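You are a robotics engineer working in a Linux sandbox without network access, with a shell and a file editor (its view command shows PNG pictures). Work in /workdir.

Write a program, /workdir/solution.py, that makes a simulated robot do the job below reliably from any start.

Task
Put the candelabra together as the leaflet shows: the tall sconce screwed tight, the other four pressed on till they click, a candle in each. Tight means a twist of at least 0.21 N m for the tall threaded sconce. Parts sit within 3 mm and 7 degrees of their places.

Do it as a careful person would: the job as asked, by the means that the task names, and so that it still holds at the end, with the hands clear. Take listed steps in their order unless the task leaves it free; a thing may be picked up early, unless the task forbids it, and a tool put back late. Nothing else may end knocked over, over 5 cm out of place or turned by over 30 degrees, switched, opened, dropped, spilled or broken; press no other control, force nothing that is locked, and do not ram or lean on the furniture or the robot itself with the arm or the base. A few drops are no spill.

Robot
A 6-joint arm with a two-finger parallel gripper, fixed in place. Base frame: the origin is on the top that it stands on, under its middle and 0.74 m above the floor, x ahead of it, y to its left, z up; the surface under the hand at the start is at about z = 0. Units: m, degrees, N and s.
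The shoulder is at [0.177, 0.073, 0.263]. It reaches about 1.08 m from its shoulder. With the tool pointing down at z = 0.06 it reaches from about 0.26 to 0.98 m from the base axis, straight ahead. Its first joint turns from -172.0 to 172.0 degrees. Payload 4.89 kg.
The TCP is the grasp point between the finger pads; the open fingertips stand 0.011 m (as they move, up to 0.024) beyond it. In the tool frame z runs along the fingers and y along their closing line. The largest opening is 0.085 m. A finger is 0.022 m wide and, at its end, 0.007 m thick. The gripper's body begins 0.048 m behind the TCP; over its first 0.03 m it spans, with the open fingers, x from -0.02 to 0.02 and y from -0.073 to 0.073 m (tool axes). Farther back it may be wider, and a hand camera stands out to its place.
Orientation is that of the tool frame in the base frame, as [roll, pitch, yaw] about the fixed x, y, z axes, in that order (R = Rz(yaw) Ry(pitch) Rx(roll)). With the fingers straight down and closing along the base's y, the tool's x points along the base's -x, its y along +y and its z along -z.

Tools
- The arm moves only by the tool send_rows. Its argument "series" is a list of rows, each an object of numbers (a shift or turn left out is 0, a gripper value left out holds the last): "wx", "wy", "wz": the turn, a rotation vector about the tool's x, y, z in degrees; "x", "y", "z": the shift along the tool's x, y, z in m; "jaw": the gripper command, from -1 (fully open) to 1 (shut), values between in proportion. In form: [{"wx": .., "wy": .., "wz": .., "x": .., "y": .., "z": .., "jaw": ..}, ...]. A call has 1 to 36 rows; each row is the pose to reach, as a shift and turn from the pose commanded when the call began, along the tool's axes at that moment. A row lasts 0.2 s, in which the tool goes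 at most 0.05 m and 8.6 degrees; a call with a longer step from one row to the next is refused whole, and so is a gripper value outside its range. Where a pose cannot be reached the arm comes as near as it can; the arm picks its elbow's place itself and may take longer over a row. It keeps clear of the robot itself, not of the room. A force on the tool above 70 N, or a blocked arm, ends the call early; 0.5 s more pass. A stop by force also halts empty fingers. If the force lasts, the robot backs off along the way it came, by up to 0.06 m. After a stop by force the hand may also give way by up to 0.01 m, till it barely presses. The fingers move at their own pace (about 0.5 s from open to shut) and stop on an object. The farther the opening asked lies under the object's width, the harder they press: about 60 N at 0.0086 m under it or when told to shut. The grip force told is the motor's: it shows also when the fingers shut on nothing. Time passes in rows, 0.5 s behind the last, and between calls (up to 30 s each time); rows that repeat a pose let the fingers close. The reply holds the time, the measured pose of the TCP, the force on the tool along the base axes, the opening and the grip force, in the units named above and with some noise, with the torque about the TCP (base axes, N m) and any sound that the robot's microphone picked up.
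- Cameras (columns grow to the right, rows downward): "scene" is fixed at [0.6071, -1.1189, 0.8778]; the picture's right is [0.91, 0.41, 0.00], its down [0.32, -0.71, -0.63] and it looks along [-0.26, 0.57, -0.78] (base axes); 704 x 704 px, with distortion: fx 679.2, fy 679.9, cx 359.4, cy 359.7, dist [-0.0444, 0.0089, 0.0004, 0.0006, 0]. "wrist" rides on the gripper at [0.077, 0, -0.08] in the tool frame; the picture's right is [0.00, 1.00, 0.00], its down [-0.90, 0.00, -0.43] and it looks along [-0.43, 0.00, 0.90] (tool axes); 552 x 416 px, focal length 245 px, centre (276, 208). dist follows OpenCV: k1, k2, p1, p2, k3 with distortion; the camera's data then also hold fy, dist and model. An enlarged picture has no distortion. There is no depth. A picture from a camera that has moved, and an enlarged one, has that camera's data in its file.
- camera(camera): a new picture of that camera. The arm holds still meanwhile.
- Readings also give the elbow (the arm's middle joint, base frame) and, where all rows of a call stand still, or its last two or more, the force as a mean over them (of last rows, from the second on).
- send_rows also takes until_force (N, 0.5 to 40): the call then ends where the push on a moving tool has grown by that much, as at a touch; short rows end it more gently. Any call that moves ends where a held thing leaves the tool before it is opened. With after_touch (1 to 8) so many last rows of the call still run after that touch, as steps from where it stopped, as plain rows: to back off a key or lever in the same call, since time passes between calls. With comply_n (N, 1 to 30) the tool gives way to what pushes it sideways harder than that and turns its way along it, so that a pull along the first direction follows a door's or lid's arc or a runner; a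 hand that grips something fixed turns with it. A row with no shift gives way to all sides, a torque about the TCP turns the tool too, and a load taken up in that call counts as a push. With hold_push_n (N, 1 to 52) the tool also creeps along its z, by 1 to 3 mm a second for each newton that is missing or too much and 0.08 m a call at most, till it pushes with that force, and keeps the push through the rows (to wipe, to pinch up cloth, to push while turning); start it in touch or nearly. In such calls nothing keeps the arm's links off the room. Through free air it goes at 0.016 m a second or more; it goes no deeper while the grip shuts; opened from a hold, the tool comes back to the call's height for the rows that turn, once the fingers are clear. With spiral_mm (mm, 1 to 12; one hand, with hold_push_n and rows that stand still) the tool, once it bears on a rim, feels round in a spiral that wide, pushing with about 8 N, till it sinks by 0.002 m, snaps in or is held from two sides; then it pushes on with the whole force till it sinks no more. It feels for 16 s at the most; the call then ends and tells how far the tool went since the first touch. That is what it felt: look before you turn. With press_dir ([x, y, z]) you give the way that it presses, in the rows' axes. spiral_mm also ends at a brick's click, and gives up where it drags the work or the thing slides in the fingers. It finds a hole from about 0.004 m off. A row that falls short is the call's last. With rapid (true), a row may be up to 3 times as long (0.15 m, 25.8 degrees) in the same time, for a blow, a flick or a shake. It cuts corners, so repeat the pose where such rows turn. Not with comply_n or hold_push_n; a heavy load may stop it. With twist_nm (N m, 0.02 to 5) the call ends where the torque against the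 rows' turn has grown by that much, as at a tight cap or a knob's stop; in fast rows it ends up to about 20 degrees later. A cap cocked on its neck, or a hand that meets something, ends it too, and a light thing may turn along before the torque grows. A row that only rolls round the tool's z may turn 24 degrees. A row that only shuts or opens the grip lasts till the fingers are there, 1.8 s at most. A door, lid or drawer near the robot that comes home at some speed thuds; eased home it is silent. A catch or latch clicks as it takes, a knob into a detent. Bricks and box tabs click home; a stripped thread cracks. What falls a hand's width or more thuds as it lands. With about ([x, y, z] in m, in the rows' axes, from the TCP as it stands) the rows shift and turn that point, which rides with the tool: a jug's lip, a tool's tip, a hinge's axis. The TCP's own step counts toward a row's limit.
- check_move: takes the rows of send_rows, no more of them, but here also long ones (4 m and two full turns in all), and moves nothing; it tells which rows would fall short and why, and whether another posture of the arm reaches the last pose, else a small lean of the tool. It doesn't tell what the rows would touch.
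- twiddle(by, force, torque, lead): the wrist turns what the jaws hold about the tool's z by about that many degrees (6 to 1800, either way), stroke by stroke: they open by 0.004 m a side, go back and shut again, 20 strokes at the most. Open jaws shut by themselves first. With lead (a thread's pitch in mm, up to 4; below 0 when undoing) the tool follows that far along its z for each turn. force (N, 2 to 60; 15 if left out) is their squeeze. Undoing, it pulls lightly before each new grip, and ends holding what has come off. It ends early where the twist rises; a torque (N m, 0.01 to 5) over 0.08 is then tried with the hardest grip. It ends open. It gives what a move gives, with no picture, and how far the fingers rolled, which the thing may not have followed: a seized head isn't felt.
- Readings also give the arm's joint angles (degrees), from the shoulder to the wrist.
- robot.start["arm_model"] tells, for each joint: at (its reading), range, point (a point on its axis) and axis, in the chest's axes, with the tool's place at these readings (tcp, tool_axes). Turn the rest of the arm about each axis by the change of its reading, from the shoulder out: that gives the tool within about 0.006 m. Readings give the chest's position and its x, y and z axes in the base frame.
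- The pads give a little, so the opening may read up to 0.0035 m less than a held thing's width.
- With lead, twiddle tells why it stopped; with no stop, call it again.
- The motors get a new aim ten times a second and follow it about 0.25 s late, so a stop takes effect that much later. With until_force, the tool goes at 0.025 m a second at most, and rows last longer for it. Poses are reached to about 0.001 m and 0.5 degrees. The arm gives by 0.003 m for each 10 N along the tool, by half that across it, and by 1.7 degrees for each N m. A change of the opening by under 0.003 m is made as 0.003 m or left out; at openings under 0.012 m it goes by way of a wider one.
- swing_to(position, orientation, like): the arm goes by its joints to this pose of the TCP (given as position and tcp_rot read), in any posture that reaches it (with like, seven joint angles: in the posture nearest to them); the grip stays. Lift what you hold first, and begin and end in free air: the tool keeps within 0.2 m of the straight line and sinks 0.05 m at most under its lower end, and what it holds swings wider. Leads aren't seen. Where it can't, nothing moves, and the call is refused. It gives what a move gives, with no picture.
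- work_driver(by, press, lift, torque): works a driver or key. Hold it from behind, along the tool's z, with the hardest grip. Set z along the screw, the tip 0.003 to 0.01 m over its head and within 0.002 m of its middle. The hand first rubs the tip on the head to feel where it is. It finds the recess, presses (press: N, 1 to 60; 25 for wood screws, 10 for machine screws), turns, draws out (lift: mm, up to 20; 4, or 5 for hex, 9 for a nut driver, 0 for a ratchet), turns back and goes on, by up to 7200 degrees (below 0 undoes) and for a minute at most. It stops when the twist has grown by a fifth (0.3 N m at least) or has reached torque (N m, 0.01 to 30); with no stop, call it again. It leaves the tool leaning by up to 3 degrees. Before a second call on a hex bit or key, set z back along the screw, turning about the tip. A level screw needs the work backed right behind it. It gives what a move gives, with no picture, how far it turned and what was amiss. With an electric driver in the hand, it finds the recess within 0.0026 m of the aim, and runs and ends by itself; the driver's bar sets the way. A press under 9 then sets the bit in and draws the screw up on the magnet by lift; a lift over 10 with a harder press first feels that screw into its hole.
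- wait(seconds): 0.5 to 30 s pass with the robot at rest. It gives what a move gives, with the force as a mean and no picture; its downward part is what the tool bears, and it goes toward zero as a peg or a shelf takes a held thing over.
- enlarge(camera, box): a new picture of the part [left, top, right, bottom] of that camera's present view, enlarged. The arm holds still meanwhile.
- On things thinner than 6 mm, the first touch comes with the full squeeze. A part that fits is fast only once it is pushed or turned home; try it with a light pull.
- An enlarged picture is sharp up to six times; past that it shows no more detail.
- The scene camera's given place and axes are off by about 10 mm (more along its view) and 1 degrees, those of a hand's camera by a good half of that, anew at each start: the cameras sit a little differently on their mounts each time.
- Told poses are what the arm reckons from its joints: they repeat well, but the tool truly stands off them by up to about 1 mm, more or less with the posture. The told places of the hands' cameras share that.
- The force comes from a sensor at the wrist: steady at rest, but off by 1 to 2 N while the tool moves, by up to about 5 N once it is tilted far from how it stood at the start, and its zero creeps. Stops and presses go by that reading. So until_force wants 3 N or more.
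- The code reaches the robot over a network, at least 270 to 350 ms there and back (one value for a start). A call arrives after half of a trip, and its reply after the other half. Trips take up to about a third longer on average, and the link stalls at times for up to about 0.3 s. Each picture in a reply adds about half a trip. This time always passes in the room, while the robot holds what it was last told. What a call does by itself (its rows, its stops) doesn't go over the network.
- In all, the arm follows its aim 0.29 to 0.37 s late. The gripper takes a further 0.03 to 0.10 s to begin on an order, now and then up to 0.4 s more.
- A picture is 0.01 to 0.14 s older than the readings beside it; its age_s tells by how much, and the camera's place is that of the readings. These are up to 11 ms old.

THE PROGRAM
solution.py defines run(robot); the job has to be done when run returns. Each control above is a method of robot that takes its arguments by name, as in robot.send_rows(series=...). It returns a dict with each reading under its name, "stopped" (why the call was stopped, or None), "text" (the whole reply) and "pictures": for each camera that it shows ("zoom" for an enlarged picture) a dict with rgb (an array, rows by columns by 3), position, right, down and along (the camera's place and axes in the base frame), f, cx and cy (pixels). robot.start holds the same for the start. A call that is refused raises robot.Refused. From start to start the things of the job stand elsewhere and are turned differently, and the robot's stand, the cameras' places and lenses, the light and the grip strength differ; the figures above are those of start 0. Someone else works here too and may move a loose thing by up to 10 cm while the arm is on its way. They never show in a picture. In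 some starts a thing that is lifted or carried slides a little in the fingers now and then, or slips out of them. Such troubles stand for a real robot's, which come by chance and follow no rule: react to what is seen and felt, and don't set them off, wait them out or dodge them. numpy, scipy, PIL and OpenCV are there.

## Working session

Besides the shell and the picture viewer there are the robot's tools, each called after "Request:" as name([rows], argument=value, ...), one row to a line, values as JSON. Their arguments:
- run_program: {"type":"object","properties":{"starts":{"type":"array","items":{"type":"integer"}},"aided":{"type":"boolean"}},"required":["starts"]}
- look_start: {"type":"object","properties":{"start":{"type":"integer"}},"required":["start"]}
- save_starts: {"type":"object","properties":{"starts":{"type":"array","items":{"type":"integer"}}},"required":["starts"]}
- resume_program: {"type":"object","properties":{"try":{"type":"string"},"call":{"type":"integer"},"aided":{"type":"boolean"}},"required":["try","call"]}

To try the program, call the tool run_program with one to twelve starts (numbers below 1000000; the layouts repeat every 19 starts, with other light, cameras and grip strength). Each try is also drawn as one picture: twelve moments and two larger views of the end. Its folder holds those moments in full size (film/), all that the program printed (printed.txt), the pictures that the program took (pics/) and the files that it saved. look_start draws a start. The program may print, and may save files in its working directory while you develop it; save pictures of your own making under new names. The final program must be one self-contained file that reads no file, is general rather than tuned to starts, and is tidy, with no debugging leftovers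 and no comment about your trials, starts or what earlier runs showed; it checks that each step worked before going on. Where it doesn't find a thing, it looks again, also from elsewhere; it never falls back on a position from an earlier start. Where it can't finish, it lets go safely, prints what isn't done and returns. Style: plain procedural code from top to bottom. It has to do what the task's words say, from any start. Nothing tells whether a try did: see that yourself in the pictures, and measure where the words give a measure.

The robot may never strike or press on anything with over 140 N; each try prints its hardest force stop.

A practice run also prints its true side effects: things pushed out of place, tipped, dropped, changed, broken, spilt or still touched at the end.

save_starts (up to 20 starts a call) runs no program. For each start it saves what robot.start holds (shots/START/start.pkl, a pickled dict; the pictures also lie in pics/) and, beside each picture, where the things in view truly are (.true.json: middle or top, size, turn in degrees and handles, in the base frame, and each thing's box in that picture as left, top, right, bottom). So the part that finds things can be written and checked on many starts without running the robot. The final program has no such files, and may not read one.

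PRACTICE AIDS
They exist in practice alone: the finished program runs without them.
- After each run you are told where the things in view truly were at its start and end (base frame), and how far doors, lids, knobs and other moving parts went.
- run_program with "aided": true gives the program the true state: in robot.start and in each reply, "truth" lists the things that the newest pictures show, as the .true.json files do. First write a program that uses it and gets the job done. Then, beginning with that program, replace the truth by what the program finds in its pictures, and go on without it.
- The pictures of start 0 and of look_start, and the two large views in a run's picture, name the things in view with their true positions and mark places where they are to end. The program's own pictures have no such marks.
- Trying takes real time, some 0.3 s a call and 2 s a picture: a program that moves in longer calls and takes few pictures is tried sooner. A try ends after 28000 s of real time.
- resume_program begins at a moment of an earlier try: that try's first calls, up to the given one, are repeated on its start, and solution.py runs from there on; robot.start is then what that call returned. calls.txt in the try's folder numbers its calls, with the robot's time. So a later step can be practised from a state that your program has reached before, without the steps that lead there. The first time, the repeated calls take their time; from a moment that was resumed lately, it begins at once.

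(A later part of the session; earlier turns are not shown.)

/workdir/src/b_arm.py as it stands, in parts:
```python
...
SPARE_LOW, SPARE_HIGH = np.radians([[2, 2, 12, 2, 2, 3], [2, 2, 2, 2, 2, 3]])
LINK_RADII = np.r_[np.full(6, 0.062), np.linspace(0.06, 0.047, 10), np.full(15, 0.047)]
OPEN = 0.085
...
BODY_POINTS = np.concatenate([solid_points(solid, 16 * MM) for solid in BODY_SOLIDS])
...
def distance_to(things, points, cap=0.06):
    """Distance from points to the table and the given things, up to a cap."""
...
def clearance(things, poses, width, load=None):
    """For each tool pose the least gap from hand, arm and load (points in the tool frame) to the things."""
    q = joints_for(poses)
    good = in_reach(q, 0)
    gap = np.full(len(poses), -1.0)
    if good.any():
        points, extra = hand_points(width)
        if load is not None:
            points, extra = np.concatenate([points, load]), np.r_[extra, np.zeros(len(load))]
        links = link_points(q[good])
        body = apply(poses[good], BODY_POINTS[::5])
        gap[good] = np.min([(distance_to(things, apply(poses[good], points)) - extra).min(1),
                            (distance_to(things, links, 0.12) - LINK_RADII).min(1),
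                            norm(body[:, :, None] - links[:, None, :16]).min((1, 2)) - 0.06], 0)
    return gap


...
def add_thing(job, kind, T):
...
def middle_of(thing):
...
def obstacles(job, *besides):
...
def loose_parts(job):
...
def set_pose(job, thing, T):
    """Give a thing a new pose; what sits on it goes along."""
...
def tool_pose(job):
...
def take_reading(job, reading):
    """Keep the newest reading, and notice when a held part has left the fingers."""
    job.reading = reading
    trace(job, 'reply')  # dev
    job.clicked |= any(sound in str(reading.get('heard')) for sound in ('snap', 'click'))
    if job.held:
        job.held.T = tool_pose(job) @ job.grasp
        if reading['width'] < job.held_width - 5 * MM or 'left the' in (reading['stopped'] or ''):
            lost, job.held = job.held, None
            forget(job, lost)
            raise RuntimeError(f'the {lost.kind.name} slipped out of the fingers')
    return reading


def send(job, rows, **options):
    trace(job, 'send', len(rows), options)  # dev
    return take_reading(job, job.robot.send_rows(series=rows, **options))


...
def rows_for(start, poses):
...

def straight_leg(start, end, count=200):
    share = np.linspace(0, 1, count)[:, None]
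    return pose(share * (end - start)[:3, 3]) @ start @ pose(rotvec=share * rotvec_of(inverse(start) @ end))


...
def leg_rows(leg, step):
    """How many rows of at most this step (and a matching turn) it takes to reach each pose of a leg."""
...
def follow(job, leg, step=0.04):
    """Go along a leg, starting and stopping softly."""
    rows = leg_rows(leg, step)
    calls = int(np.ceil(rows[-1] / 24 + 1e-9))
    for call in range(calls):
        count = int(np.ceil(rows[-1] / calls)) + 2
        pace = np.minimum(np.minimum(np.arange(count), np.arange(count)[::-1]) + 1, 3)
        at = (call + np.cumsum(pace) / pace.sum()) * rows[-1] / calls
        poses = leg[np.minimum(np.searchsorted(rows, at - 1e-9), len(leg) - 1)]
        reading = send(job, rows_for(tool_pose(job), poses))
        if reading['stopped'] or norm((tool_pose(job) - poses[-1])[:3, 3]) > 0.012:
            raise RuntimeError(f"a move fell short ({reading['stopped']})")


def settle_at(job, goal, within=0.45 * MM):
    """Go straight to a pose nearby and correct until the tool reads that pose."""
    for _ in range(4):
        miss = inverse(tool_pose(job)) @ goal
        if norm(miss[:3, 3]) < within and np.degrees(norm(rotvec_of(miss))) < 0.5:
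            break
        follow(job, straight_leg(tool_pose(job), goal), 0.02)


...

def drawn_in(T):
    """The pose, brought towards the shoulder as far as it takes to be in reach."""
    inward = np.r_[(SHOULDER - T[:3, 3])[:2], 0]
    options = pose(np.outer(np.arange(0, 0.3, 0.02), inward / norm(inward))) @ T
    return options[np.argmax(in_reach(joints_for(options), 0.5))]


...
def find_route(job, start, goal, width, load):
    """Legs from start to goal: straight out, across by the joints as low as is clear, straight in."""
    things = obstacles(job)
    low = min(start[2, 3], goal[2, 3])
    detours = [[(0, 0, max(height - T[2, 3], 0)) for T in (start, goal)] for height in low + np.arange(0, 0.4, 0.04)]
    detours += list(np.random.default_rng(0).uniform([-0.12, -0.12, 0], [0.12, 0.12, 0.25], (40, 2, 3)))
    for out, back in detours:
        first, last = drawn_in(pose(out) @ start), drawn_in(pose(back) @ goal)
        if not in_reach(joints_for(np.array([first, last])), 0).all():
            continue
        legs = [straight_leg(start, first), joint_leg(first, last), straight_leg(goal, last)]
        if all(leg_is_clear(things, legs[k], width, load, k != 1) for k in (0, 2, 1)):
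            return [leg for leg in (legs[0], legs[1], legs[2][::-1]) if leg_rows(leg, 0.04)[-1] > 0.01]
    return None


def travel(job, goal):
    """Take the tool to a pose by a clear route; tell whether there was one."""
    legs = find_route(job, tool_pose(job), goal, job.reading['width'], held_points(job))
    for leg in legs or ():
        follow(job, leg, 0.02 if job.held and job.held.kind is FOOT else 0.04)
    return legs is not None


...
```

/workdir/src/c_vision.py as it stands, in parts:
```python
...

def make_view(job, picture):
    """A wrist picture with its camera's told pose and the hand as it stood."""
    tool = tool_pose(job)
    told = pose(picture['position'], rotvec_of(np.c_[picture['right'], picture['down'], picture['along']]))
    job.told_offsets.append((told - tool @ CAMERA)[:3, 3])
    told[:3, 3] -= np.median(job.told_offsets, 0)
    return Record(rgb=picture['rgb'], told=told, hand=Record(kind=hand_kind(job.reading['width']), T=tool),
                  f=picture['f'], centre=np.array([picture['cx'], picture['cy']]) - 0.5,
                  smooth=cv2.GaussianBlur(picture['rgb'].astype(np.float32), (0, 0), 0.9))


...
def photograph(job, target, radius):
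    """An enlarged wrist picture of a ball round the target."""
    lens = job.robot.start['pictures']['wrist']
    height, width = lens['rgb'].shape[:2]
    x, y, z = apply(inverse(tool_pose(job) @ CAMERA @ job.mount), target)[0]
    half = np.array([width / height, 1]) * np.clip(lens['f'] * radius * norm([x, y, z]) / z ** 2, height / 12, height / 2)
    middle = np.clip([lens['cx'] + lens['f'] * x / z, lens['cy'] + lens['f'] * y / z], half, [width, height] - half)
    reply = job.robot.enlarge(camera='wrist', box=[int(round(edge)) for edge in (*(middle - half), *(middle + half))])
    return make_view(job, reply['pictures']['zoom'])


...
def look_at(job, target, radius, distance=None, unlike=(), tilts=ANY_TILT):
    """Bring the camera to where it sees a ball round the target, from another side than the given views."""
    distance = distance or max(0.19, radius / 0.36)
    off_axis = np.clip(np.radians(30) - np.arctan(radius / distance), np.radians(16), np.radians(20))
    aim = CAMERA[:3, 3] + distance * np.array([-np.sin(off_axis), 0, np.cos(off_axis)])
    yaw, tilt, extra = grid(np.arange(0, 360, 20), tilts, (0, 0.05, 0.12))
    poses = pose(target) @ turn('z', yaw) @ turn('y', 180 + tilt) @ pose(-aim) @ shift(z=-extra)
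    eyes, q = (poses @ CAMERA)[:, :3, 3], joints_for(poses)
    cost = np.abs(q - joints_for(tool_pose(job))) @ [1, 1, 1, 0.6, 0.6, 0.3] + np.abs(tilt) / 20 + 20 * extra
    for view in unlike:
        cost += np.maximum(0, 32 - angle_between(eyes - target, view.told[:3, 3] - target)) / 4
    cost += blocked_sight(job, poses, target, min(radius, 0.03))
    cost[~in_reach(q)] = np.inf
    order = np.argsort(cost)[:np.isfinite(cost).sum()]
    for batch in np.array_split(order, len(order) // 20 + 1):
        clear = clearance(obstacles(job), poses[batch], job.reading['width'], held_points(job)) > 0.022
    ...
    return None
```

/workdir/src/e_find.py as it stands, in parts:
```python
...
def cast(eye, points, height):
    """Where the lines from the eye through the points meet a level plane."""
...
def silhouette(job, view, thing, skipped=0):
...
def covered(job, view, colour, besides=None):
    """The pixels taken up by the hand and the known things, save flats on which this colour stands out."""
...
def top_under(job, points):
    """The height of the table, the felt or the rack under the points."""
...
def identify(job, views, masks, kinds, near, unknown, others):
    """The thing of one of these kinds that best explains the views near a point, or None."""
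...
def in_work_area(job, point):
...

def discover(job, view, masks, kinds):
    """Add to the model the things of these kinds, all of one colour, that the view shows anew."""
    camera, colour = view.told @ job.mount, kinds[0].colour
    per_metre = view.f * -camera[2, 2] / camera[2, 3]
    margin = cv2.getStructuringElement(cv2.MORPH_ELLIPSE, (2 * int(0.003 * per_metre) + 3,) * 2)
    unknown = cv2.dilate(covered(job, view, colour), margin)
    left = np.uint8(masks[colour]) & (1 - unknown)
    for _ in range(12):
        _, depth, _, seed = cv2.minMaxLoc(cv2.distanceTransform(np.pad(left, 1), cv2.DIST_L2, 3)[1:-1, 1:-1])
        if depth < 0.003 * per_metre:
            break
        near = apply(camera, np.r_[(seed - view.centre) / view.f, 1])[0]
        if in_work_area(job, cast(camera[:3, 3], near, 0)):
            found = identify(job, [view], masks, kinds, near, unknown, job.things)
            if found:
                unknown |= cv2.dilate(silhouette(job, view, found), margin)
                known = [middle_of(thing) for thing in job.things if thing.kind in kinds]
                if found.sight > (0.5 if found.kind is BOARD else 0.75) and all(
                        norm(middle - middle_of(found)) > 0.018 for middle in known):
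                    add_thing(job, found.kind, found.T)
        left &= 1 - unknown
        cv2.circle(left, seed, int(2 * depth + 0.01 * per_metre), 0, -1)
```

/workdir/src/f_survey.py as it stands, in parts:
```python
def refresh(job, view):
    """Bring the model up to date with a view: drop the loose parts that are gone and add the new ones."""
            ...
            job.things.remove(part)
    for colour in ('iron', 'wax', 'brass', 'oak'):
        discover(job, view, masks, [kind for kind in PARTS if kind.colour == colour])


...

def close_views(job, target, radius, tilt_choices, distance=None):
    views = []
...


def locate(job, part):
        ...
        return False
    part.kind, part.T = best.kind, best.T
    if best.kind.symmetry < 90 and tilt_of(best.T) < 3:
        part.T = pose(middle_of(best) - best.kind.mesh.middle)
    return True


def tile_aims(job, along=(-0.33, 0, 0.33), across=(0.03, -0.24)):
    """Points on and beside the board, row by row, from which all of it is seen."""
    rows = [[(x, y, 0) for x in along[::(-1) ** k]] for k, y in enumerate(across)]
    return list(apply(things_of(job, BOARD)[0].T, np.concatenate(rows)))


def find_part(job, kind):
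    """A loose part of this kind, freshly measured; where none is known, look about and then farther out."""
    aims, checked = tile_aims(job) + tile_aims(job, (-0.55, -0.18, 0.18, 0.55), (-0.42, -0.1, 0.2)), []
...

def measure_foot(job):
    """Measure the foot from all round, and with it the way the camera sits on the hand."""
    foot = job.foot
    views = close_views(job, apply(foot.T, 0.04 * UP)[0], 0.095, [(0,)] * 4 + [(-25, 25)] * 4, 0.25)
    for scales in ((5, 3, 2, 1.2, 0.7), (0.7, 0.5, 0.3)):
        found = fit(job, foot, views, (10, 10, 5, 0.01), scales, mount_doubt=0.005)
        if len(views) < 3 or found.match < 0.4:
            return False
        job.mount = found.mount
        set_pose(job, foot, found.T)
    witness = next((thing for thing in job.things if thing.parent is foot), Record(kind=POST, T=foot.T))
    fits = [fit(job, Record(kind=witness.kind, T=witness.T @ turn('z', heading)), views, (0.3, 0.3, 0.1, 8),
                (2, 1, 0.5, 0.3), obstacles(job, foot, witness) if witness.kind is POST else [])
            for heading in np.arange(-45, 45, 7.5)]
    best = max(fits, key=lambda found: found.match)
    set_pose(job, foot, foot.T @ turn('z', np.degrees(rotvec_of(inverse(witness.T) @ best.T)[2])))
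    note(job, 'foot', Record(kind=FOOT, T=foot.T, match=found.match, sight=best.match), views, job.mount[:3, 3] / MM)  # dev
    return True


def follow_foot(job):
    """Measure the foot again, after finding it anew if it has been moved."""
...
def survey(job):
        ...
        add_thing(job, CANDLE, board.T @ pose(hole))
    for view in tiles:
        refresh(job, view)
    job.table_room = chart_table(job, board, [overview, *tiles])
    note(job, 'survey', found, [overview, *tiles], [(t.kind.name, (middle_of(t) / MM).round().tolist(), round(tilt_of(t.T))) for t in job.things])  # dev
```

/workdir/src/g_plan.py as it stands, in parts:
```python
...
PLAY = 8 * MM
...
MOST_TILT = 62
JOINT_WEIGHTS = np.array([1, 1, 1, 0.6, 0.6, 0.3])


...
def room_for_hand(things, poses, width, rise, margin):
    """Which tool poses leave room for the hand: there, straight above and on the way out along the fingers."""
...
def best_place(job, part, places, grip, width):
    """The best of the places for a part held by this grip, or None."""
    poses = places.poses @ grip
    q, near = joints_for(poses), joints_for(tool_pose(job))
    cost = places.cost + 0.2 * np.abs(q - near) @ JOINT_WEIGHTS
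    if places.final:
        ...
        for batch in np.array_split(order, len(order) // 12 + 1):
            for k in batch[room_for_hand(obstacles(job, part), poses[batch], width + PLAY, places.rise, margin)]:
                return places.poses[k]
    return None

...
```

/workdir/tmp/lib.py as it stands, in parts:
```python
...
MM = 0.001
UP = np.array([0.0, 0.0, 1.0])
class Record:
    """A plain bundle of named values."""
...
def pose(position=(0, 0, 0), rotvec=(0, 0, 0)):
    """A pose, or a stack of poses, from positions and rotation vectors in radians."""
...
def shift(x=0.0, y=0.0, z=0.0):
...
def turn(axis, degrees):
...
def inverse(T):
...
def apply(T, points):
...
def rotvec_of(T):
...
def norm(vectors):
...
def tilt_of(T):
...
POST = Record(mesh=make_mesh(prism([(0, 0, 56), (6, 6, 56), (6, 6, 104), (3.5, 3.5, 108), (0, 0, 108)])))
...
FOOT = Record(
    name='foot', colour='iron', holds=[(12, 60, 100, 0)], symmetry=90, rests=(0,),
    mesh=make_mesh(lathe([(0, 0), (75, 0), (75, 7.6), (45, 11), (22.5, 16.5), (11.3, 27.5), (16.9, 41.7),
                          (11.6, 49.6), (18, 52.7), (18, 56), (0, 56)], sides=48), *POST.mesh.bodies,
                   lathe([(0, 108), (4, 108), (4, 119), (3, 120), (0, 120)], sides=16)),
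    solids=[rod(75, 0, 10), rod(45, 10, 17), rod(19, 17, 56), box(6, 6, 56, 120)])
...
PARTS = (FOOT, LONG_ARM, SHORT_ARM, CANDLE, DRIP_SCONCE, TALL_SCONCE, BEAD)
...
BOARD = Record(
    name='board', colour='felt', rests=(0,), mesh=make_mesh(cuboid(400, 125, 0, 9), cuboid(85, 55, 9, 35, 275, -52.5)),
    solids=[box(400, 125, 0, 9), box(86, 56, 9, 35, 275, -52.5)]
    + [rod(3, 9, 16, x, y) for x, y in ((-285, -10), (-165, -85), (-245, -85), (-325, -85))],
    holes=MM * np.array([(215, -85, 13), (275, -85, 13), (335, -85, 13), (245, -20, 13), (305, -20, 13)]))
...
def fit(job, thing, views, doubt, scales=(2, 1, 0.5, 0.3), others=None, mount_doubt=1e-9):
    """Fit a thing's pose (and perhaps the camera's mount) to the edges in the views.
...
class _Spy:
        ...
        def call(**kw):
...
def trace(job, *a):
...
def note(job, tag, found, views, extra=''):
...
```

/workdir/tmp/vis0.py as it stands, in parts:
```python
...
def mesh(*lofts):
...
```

```bash
cd /workdir && cp -r src bak/src1 && python3 - <<'EOF'
def edit(p,*pairs):
    s=open(p).read()
    for a,b in pairs:
        assert s.count(a)==1,(p,a,s.count(a))
        s=s.replace(a,b)
    open(p,'w').write(s)
open('tmp/ed.py','w').write('''def edit(p,*pairs):
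    p='/workdir/src/'+p; s=open(p).read()
    for a,b in pairs:
        assert s.count(a)==1,(p,a,s.count(a))
        s=s.replace(a,b)
    open(p,'w').write(s)
def between(p,a,b,new):
    p='/workdir/src/'+p; s=open(p).read(); i=s.index(a); j=s.index(b,i) if b else len(s)
    open(p,'w').write(s[:i]+new+s[j:])
''')
import sys; sys.path.insert(0,'tmp'); from ed import *
edit('b_arm.py',
('''        body = apply(poses[good], BODY_POINTS[::5])
        gap[good] = np.min([(distance_to(things, apply(poses[good], points)) - extra).min(1),
                            (distance_to(things, links, 0.12) - LINK_RADII).min(1),
                            norm(body[:, :, None] - links[:, None, :16]).min((1, 2)) - 0.06], 0)
''','''        to_own_arm = norm(apply(poses[good], BODY_POINTS[::5])[:, :, None] - links[:, None, :16]).min((1, 2))
        gap[good] = np.min([(distance_to(things, apply(poses[good], points)) - extra).min(1),
                            (distance_to(things, links, 0.12) - LINK_RADII).min(1), np.sign(to_own_arm - 0.062)], 0)
'''),
('''    """Keep the newest reading, and notice when a held part has left the fingers."""
    job.reading = reading
    trace(job, 'reply')  # dev
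''','''    """Keep the newest reading, and notice when a held part has left the fingers.

    The arm stands within half a step of its resolution from the commanded pose, which is reckoned
    along and held that near to the reading.
    """
    job.reading = reading
    tool = tool_pose(job)
    aim = tool if reading['stopped'] else job.aim
    job.aim = (pose(np.clip((aim - tool)[:3, 3], -0.6 * MM, 0.6 * MM)) @ tool
               @ pose(rotvec=np.clip(rotvec_of(inverse(tool) @ aim), -0.005, 0.005)))
'''),
("job.held.T = tool_pose(job) @ job.grasp","job.held.T = tool @ job.grasp"),
("        reading = send(job, rows_for(tool_pose(job), poses))\n","        reading = send(job, poses)\n"),
('''    detours = [[(0, 0, max(height - T[2, 3], 0)) for T in (start, goal)] for height in low + np.arange(0, 0.4, 0.04)]
    detours += list(np.random.default_rng(0).uniform([-0.12, -0.12, 0], [0.12, 0.12, 0.25], (40, 2, 3)))
    for out, back in detours:
        first, last = drawn_in(pose(out) @ start), drawn_in(pose(back) @ goal)
''','''    detours = [[(0, 0, max(height - T[2, 3], 0), 0) for T in (start, goal)] for height in low + np.arange(0, 0.4, 0.04)]
    detours += list(np.random.default_rng(0).uniform([-0.12, -0.12, 0, 0], [0.12, 0.12, 0.25, 1], (60, 2, 4)))
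    for detour in detours:
        first, last = (drawn_in(pose(way[:3]) @ T @ pose(rotvec=way[3] * np.cross(T[2, :3], UP)))
                       for way, T in zip(detour, (start, goal)))
'''),
("legs = find_route(job, tool_pose(job), goal,","legs = find_route(job, job.aim, goal,"),
)
between('b_arm.py','def send(job','def straight_leg','''def send(job, poses, **options):
    """Send tool poses as the rows of one call."""
    steps = inverse(job.aim) @ poses
    rows = [dict(zip(('x', 'y', 'z', 'wx', 'wy', 'wz'), values))
            for values in np.c_[steps[:, :3, 3], np.degrees(rotvec_of(steps))].round(6).tolist()]
    job.aim = poses[-1]
    return take_reading(job, job.robot.send_rows(series=rows, **options))


def set_fingers(job, width):
    take_reading(job, job.robot.send_rows(series=[{'jaw': float(np.clip(1 - 2 * width / OPEN, -1, 1))}]))


''')
between('b_arm.py','def settle_at','def drawn_in','''def settle_at(job, goal):
    """Go straight to a pose nearby and correct until the tool stands there."""
    for _ in range(3):
        if leg_rows(np.array([job.aim, goal]), 0.02)[-1] > 0.015:
            follow(job, straight_leg(job.aim, goal), 0.02)


def feel_to(job, goal, force):
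    """Go slowly and straight towards a pose; tell whether a touch ended the move."""
    count = int(np.clip(np.ceil(leg_rows(np.array([job.aim, goal]), 4.5 * MM)[-1]), 1, 36))
    return bool(send(job, straight_leg(job.aim, goal, count + 1)[1:], until_force=force)['stopped'])


''')
edit('c_vision.py',
("def make_view(job, picture):\n    \"\"\"A wrist picture with its camera's told pose and the hand as it stood.\"\"\"","def make_view(job, picture, target):\n    \"\"\"A wrist picture of a target, with its camera's told pose and the hand as it stood.\"\"\""),
("f=picture['f'], centre=","target=target, f=picture['f'], centre="),
("reply['pictures']['zoom'])","reply['pictures']['zoom'], target)"),
("@ [1, 1, 1, 0.6, 0.6, 0.3]","@ JOINT_WEIGHTS"))
edit('g_plan.py',("JOINT_WEIGHTS = np.array([1, 1, 1, 0.6, 0.6, 0.3])\n",""))
edit('b_arm.py',("LINK_RADII = np","JOINT_WEIGHTS = np.array([1, 1, 1, 0.6, 0.6, 0.3])\nLINK_RADII = np"))
between('e_find.py','def discover',None,'''def discover(job, view, masks, kinds):
    """Add the things of these kinds, all of one colour, that the view shows anew; tell where it only glimpses some."""
    camera, colour = view.told @ job.mount, kinds[0].colour
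    per_metre = view.f * -camera[2, 2] / camera[2, 3]
    margin = cv2.getStructuringElement(cv2.MORPH_ELLIPSE, (2 * int(0.003 * per_metre) + 3,) * 2)
    unknown = cv2.dilate(covered(job, view, colour), margin)
    left = np.uint8(masks[colour]) & (1 - unknown)
    blobs, glimpses = cv2.connectedComponents(left)[1], []
    cut = np.isin(blobs, np.r_[blobs[0], blobs[-1], blobs[:, 0], blobs[:, -1]])
    for _ in range(12):
        _, depth, _, seed = cv2.minMaxLoc(cv2.distanceTransform(np.pad(left, 1), cv2.DIST_L2, 3)[1:-1, 1:-1])
        if depth < 0.003 * per_metre:
            break
        near = apply(camera, np.r_[(seed - view.centre) / view.f, 1])[0]
        found = in_work_area(job, cast(camera[:3, 3], near, 0)) and identify(job, [view], masks, kinds, near, unknown, job.things)
        if found:
            unknown |= cv2.dilate(silhouette(job, view, found), margin)
            whole = not cut[seed[::-1]] or found.kind is BOARD or norm(middle_of(found) - view.target) < 0.07
            if not whole or found.sight < 0.55:
                glimpses.append(middle_of(found))
            elif all(norm(middle_of(thing) - middle_of(found)) > 0.018 for thing in job.things if thing.kind in kinds):
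                add_thing(job, found.kind, found.T)
        left &= 1 - unknown
        cv2.circle(left, seed, int(2 * depth + 0.01 * per_metre), 0, -1)
    return glimpses
''')
between('f_survey.py',"    for colour in ('iron', 'wax'",'def close_views','''    return [glimpse for colour in ('iron', 'wax', 'brass', 'oak')
            for glimpse in discover(job, view, masks, [kind for kind in PARTS if kind.colour == colour])]


def study(job, views):
    """Bring the model up to date with views, and with a further one of each thing that they only glimpse."""
    for glimpse in [glimpse for view in views if view for glimpse in refresh(job, view)]:
        if distance_to([thing for thing in job.things if thing.kind in PARTS], shift(z=0.01)[:3, 3] + glimpse[None])[0] > 0.012:
            view = look_at(job, glimpse, 0.2, 0.5)
            if view:
                refresh(job, view)


def look_around(job, aim):
    study(job, [look_at(job, aim, 0.2, 0.5)])


''')
edit('f_survey.py',
("distance_to([thing for thing in job.things if thing.kind in PARTS], shift(z=0.01)[:3, 3] + glimpse[None])[0] > 0.012","all(norm(middle_of(thing) - glimpse) > thing.kind.mesh.radius for thing in job.things if thing.kind in PARTS)"),
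("    for view in tiles:\n        refresh(job, view)\n","    study(job, tiles)\n"),
('''    part.kind, part.T = best.kind, best.T
    if best.kind.symmetry < 90 and tilt_of(best.T) < 3:
        part.T = pose(middle_of(best) - best.kind.mesh.middle)
    return True
''','''    part.kind, part.T = best.kind, best.T
    if tilt_of(part.T) < 2.5:
        part.T = pose(middle_of(part), np.cross(part.T[:3, 2], UP)) @ pose(-middle_of(part)) @ part.T
    corners = apply(part.T, part.kind.mesh.corners)
    gap = (corners[:, 2] - top_under(job, corners)).min()
    if abs(gap) < 4 * MM:
        part.T = shift(z=-gap) @ part.T
        part.T = fit(job, part, views, (2, 0.01, 0.01, 2), (1.5, 0.8, 0.5), others).T
    for double in loose_parts(job):
        if double is not part and distance_to([part], middle_of(double)[None])[0] < 1 * MM:
            job.things.remove(double)
    note(job, 'rested', Record(kind=part.kind, T=part.T, match=0, sight=0), views[:1], round(gap / MM, 1))  # dev
    return True
'''))
between('f_survey.py','def measure_foot','def follow_foot','''def measure_foot(job):
    """Measure the foot from all round and, while it is bare, with it the way the camera sits on the hand."""
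    foot = job.foot
    arms = [thing for thing in job.things if thing.parent is foot and not thing.kind.mesh.round]
    views = close_views(job, apply(foot.T, 0.04 * UP)[0], 0.095, [(0,)] * 4 + [(-25, 25)] * (0 if arms else 4), 0.25)
    for scales in ((5, 3, 2, 1.2, 0.7), (0.7, 0.5, 0.3)):
        found = fit(job, foot, views, (10, 10, 5, 0.01), scales, mount_doubt=1e-9 if arms else 0.005)
        if len(views) < 3 or found.match < 0.4:
            return False
        job.mount = found.mount
        set_pose(job, foot, found.T)
        square = arms[0] if arms else Record(kind=POST, T=foot.T)
        best = max((fit(job, Record(kind=square.kind, T=square.T @ turn('z', heading)), views, (0.3, 0.3, 0.1, 8),
                        (2, 1, 0.5, 0.3), []) for heading in np.arange(-45, 45, 7.5)), key=lambda seen: seen.match)
        set_pose(job, foot, foot.T @ turn('z', np.degrees(rotvec_of(inverse(square.T) @ best.T)[2])))
    note(job, 'foot', Record(kind=FOOT, T=foot.T, match=found.match, sight=best.match), views, job.mount[:3, 3] / MM)  # dev
    return True


''')
edit('g_plan.py',
('''            for k in batch[room_for_hand(obstacles(job, part), poses[batch], width + PLAY, places.rise, margin)]:
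                return places.poses[k]
''','''            for k in batch[room_for_hand(others, poses[batch], width + PLAY, places.rise, margin)]:
                if places.onward is None or room_for_hand(others, places.onward[k], width + PLAY, 0.03, -0.01).any():
                    return places.poses[k]
'''),
("    poses = places.poses @ grip\n","    poses, others = places.poses @ grip, obstacles(job, part)\n"),
)
EOF
sed -n '/^def rest_places/,/^def seat_places/p' src/g_plan.py
```

```text
def rest_places(job, part, tilt):
    """Free flat places where a part can be set down at this tilt, clear of where the candelabra will be."""
    kind = part.kind
    poses = (table_spots(job, 0.1)[::2, None] @ rest_poses(kind, tilt, np.arange(0, 360, 15))).reshape(-1, 4, 4)
    corners = kind.mesh.corners
    points = apply(poses, corners[::len(corners) // 16 | 1] if kind.mesh.round else load_points(kind)[::7])
    gap = look_up(chart_gaps(obstacles(job, part)), points).min(1)
    if job.foot:
        gap = np.minimum(gap, norm((points - job.foot.T[:3, 3])[..., :2]).min(1) - 0.135)
    spot, next_grip = poses[:, :3, 3], poses @ turn('y', 180 + min(tilt, 55) - tilt)
    cost = (50 * np.maximum(0.1 - gap, 0) + awkwardness(spot) + norm(spot - middle_of(part))
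            + 0.2 * (top_under(job, spot) == 0) + 3 * (tilt > 0) * ~in_reach(joints_for(next_grip), 4))
    usable = lies_flat(job, points) & (gap > 0.03) & (look_up(job.table_room, points).min(1) > 0.05)
    poses, cost = poses[usable], cost[usable]
    if tilt:
        poses, cost = np.concatenate([poses, poses @ turn('z', 180)]), np.tile(cost, 2)
    return Record(poses=poses, cost=cost, rise=0.03, final=False)


def seat_places(seat):
```

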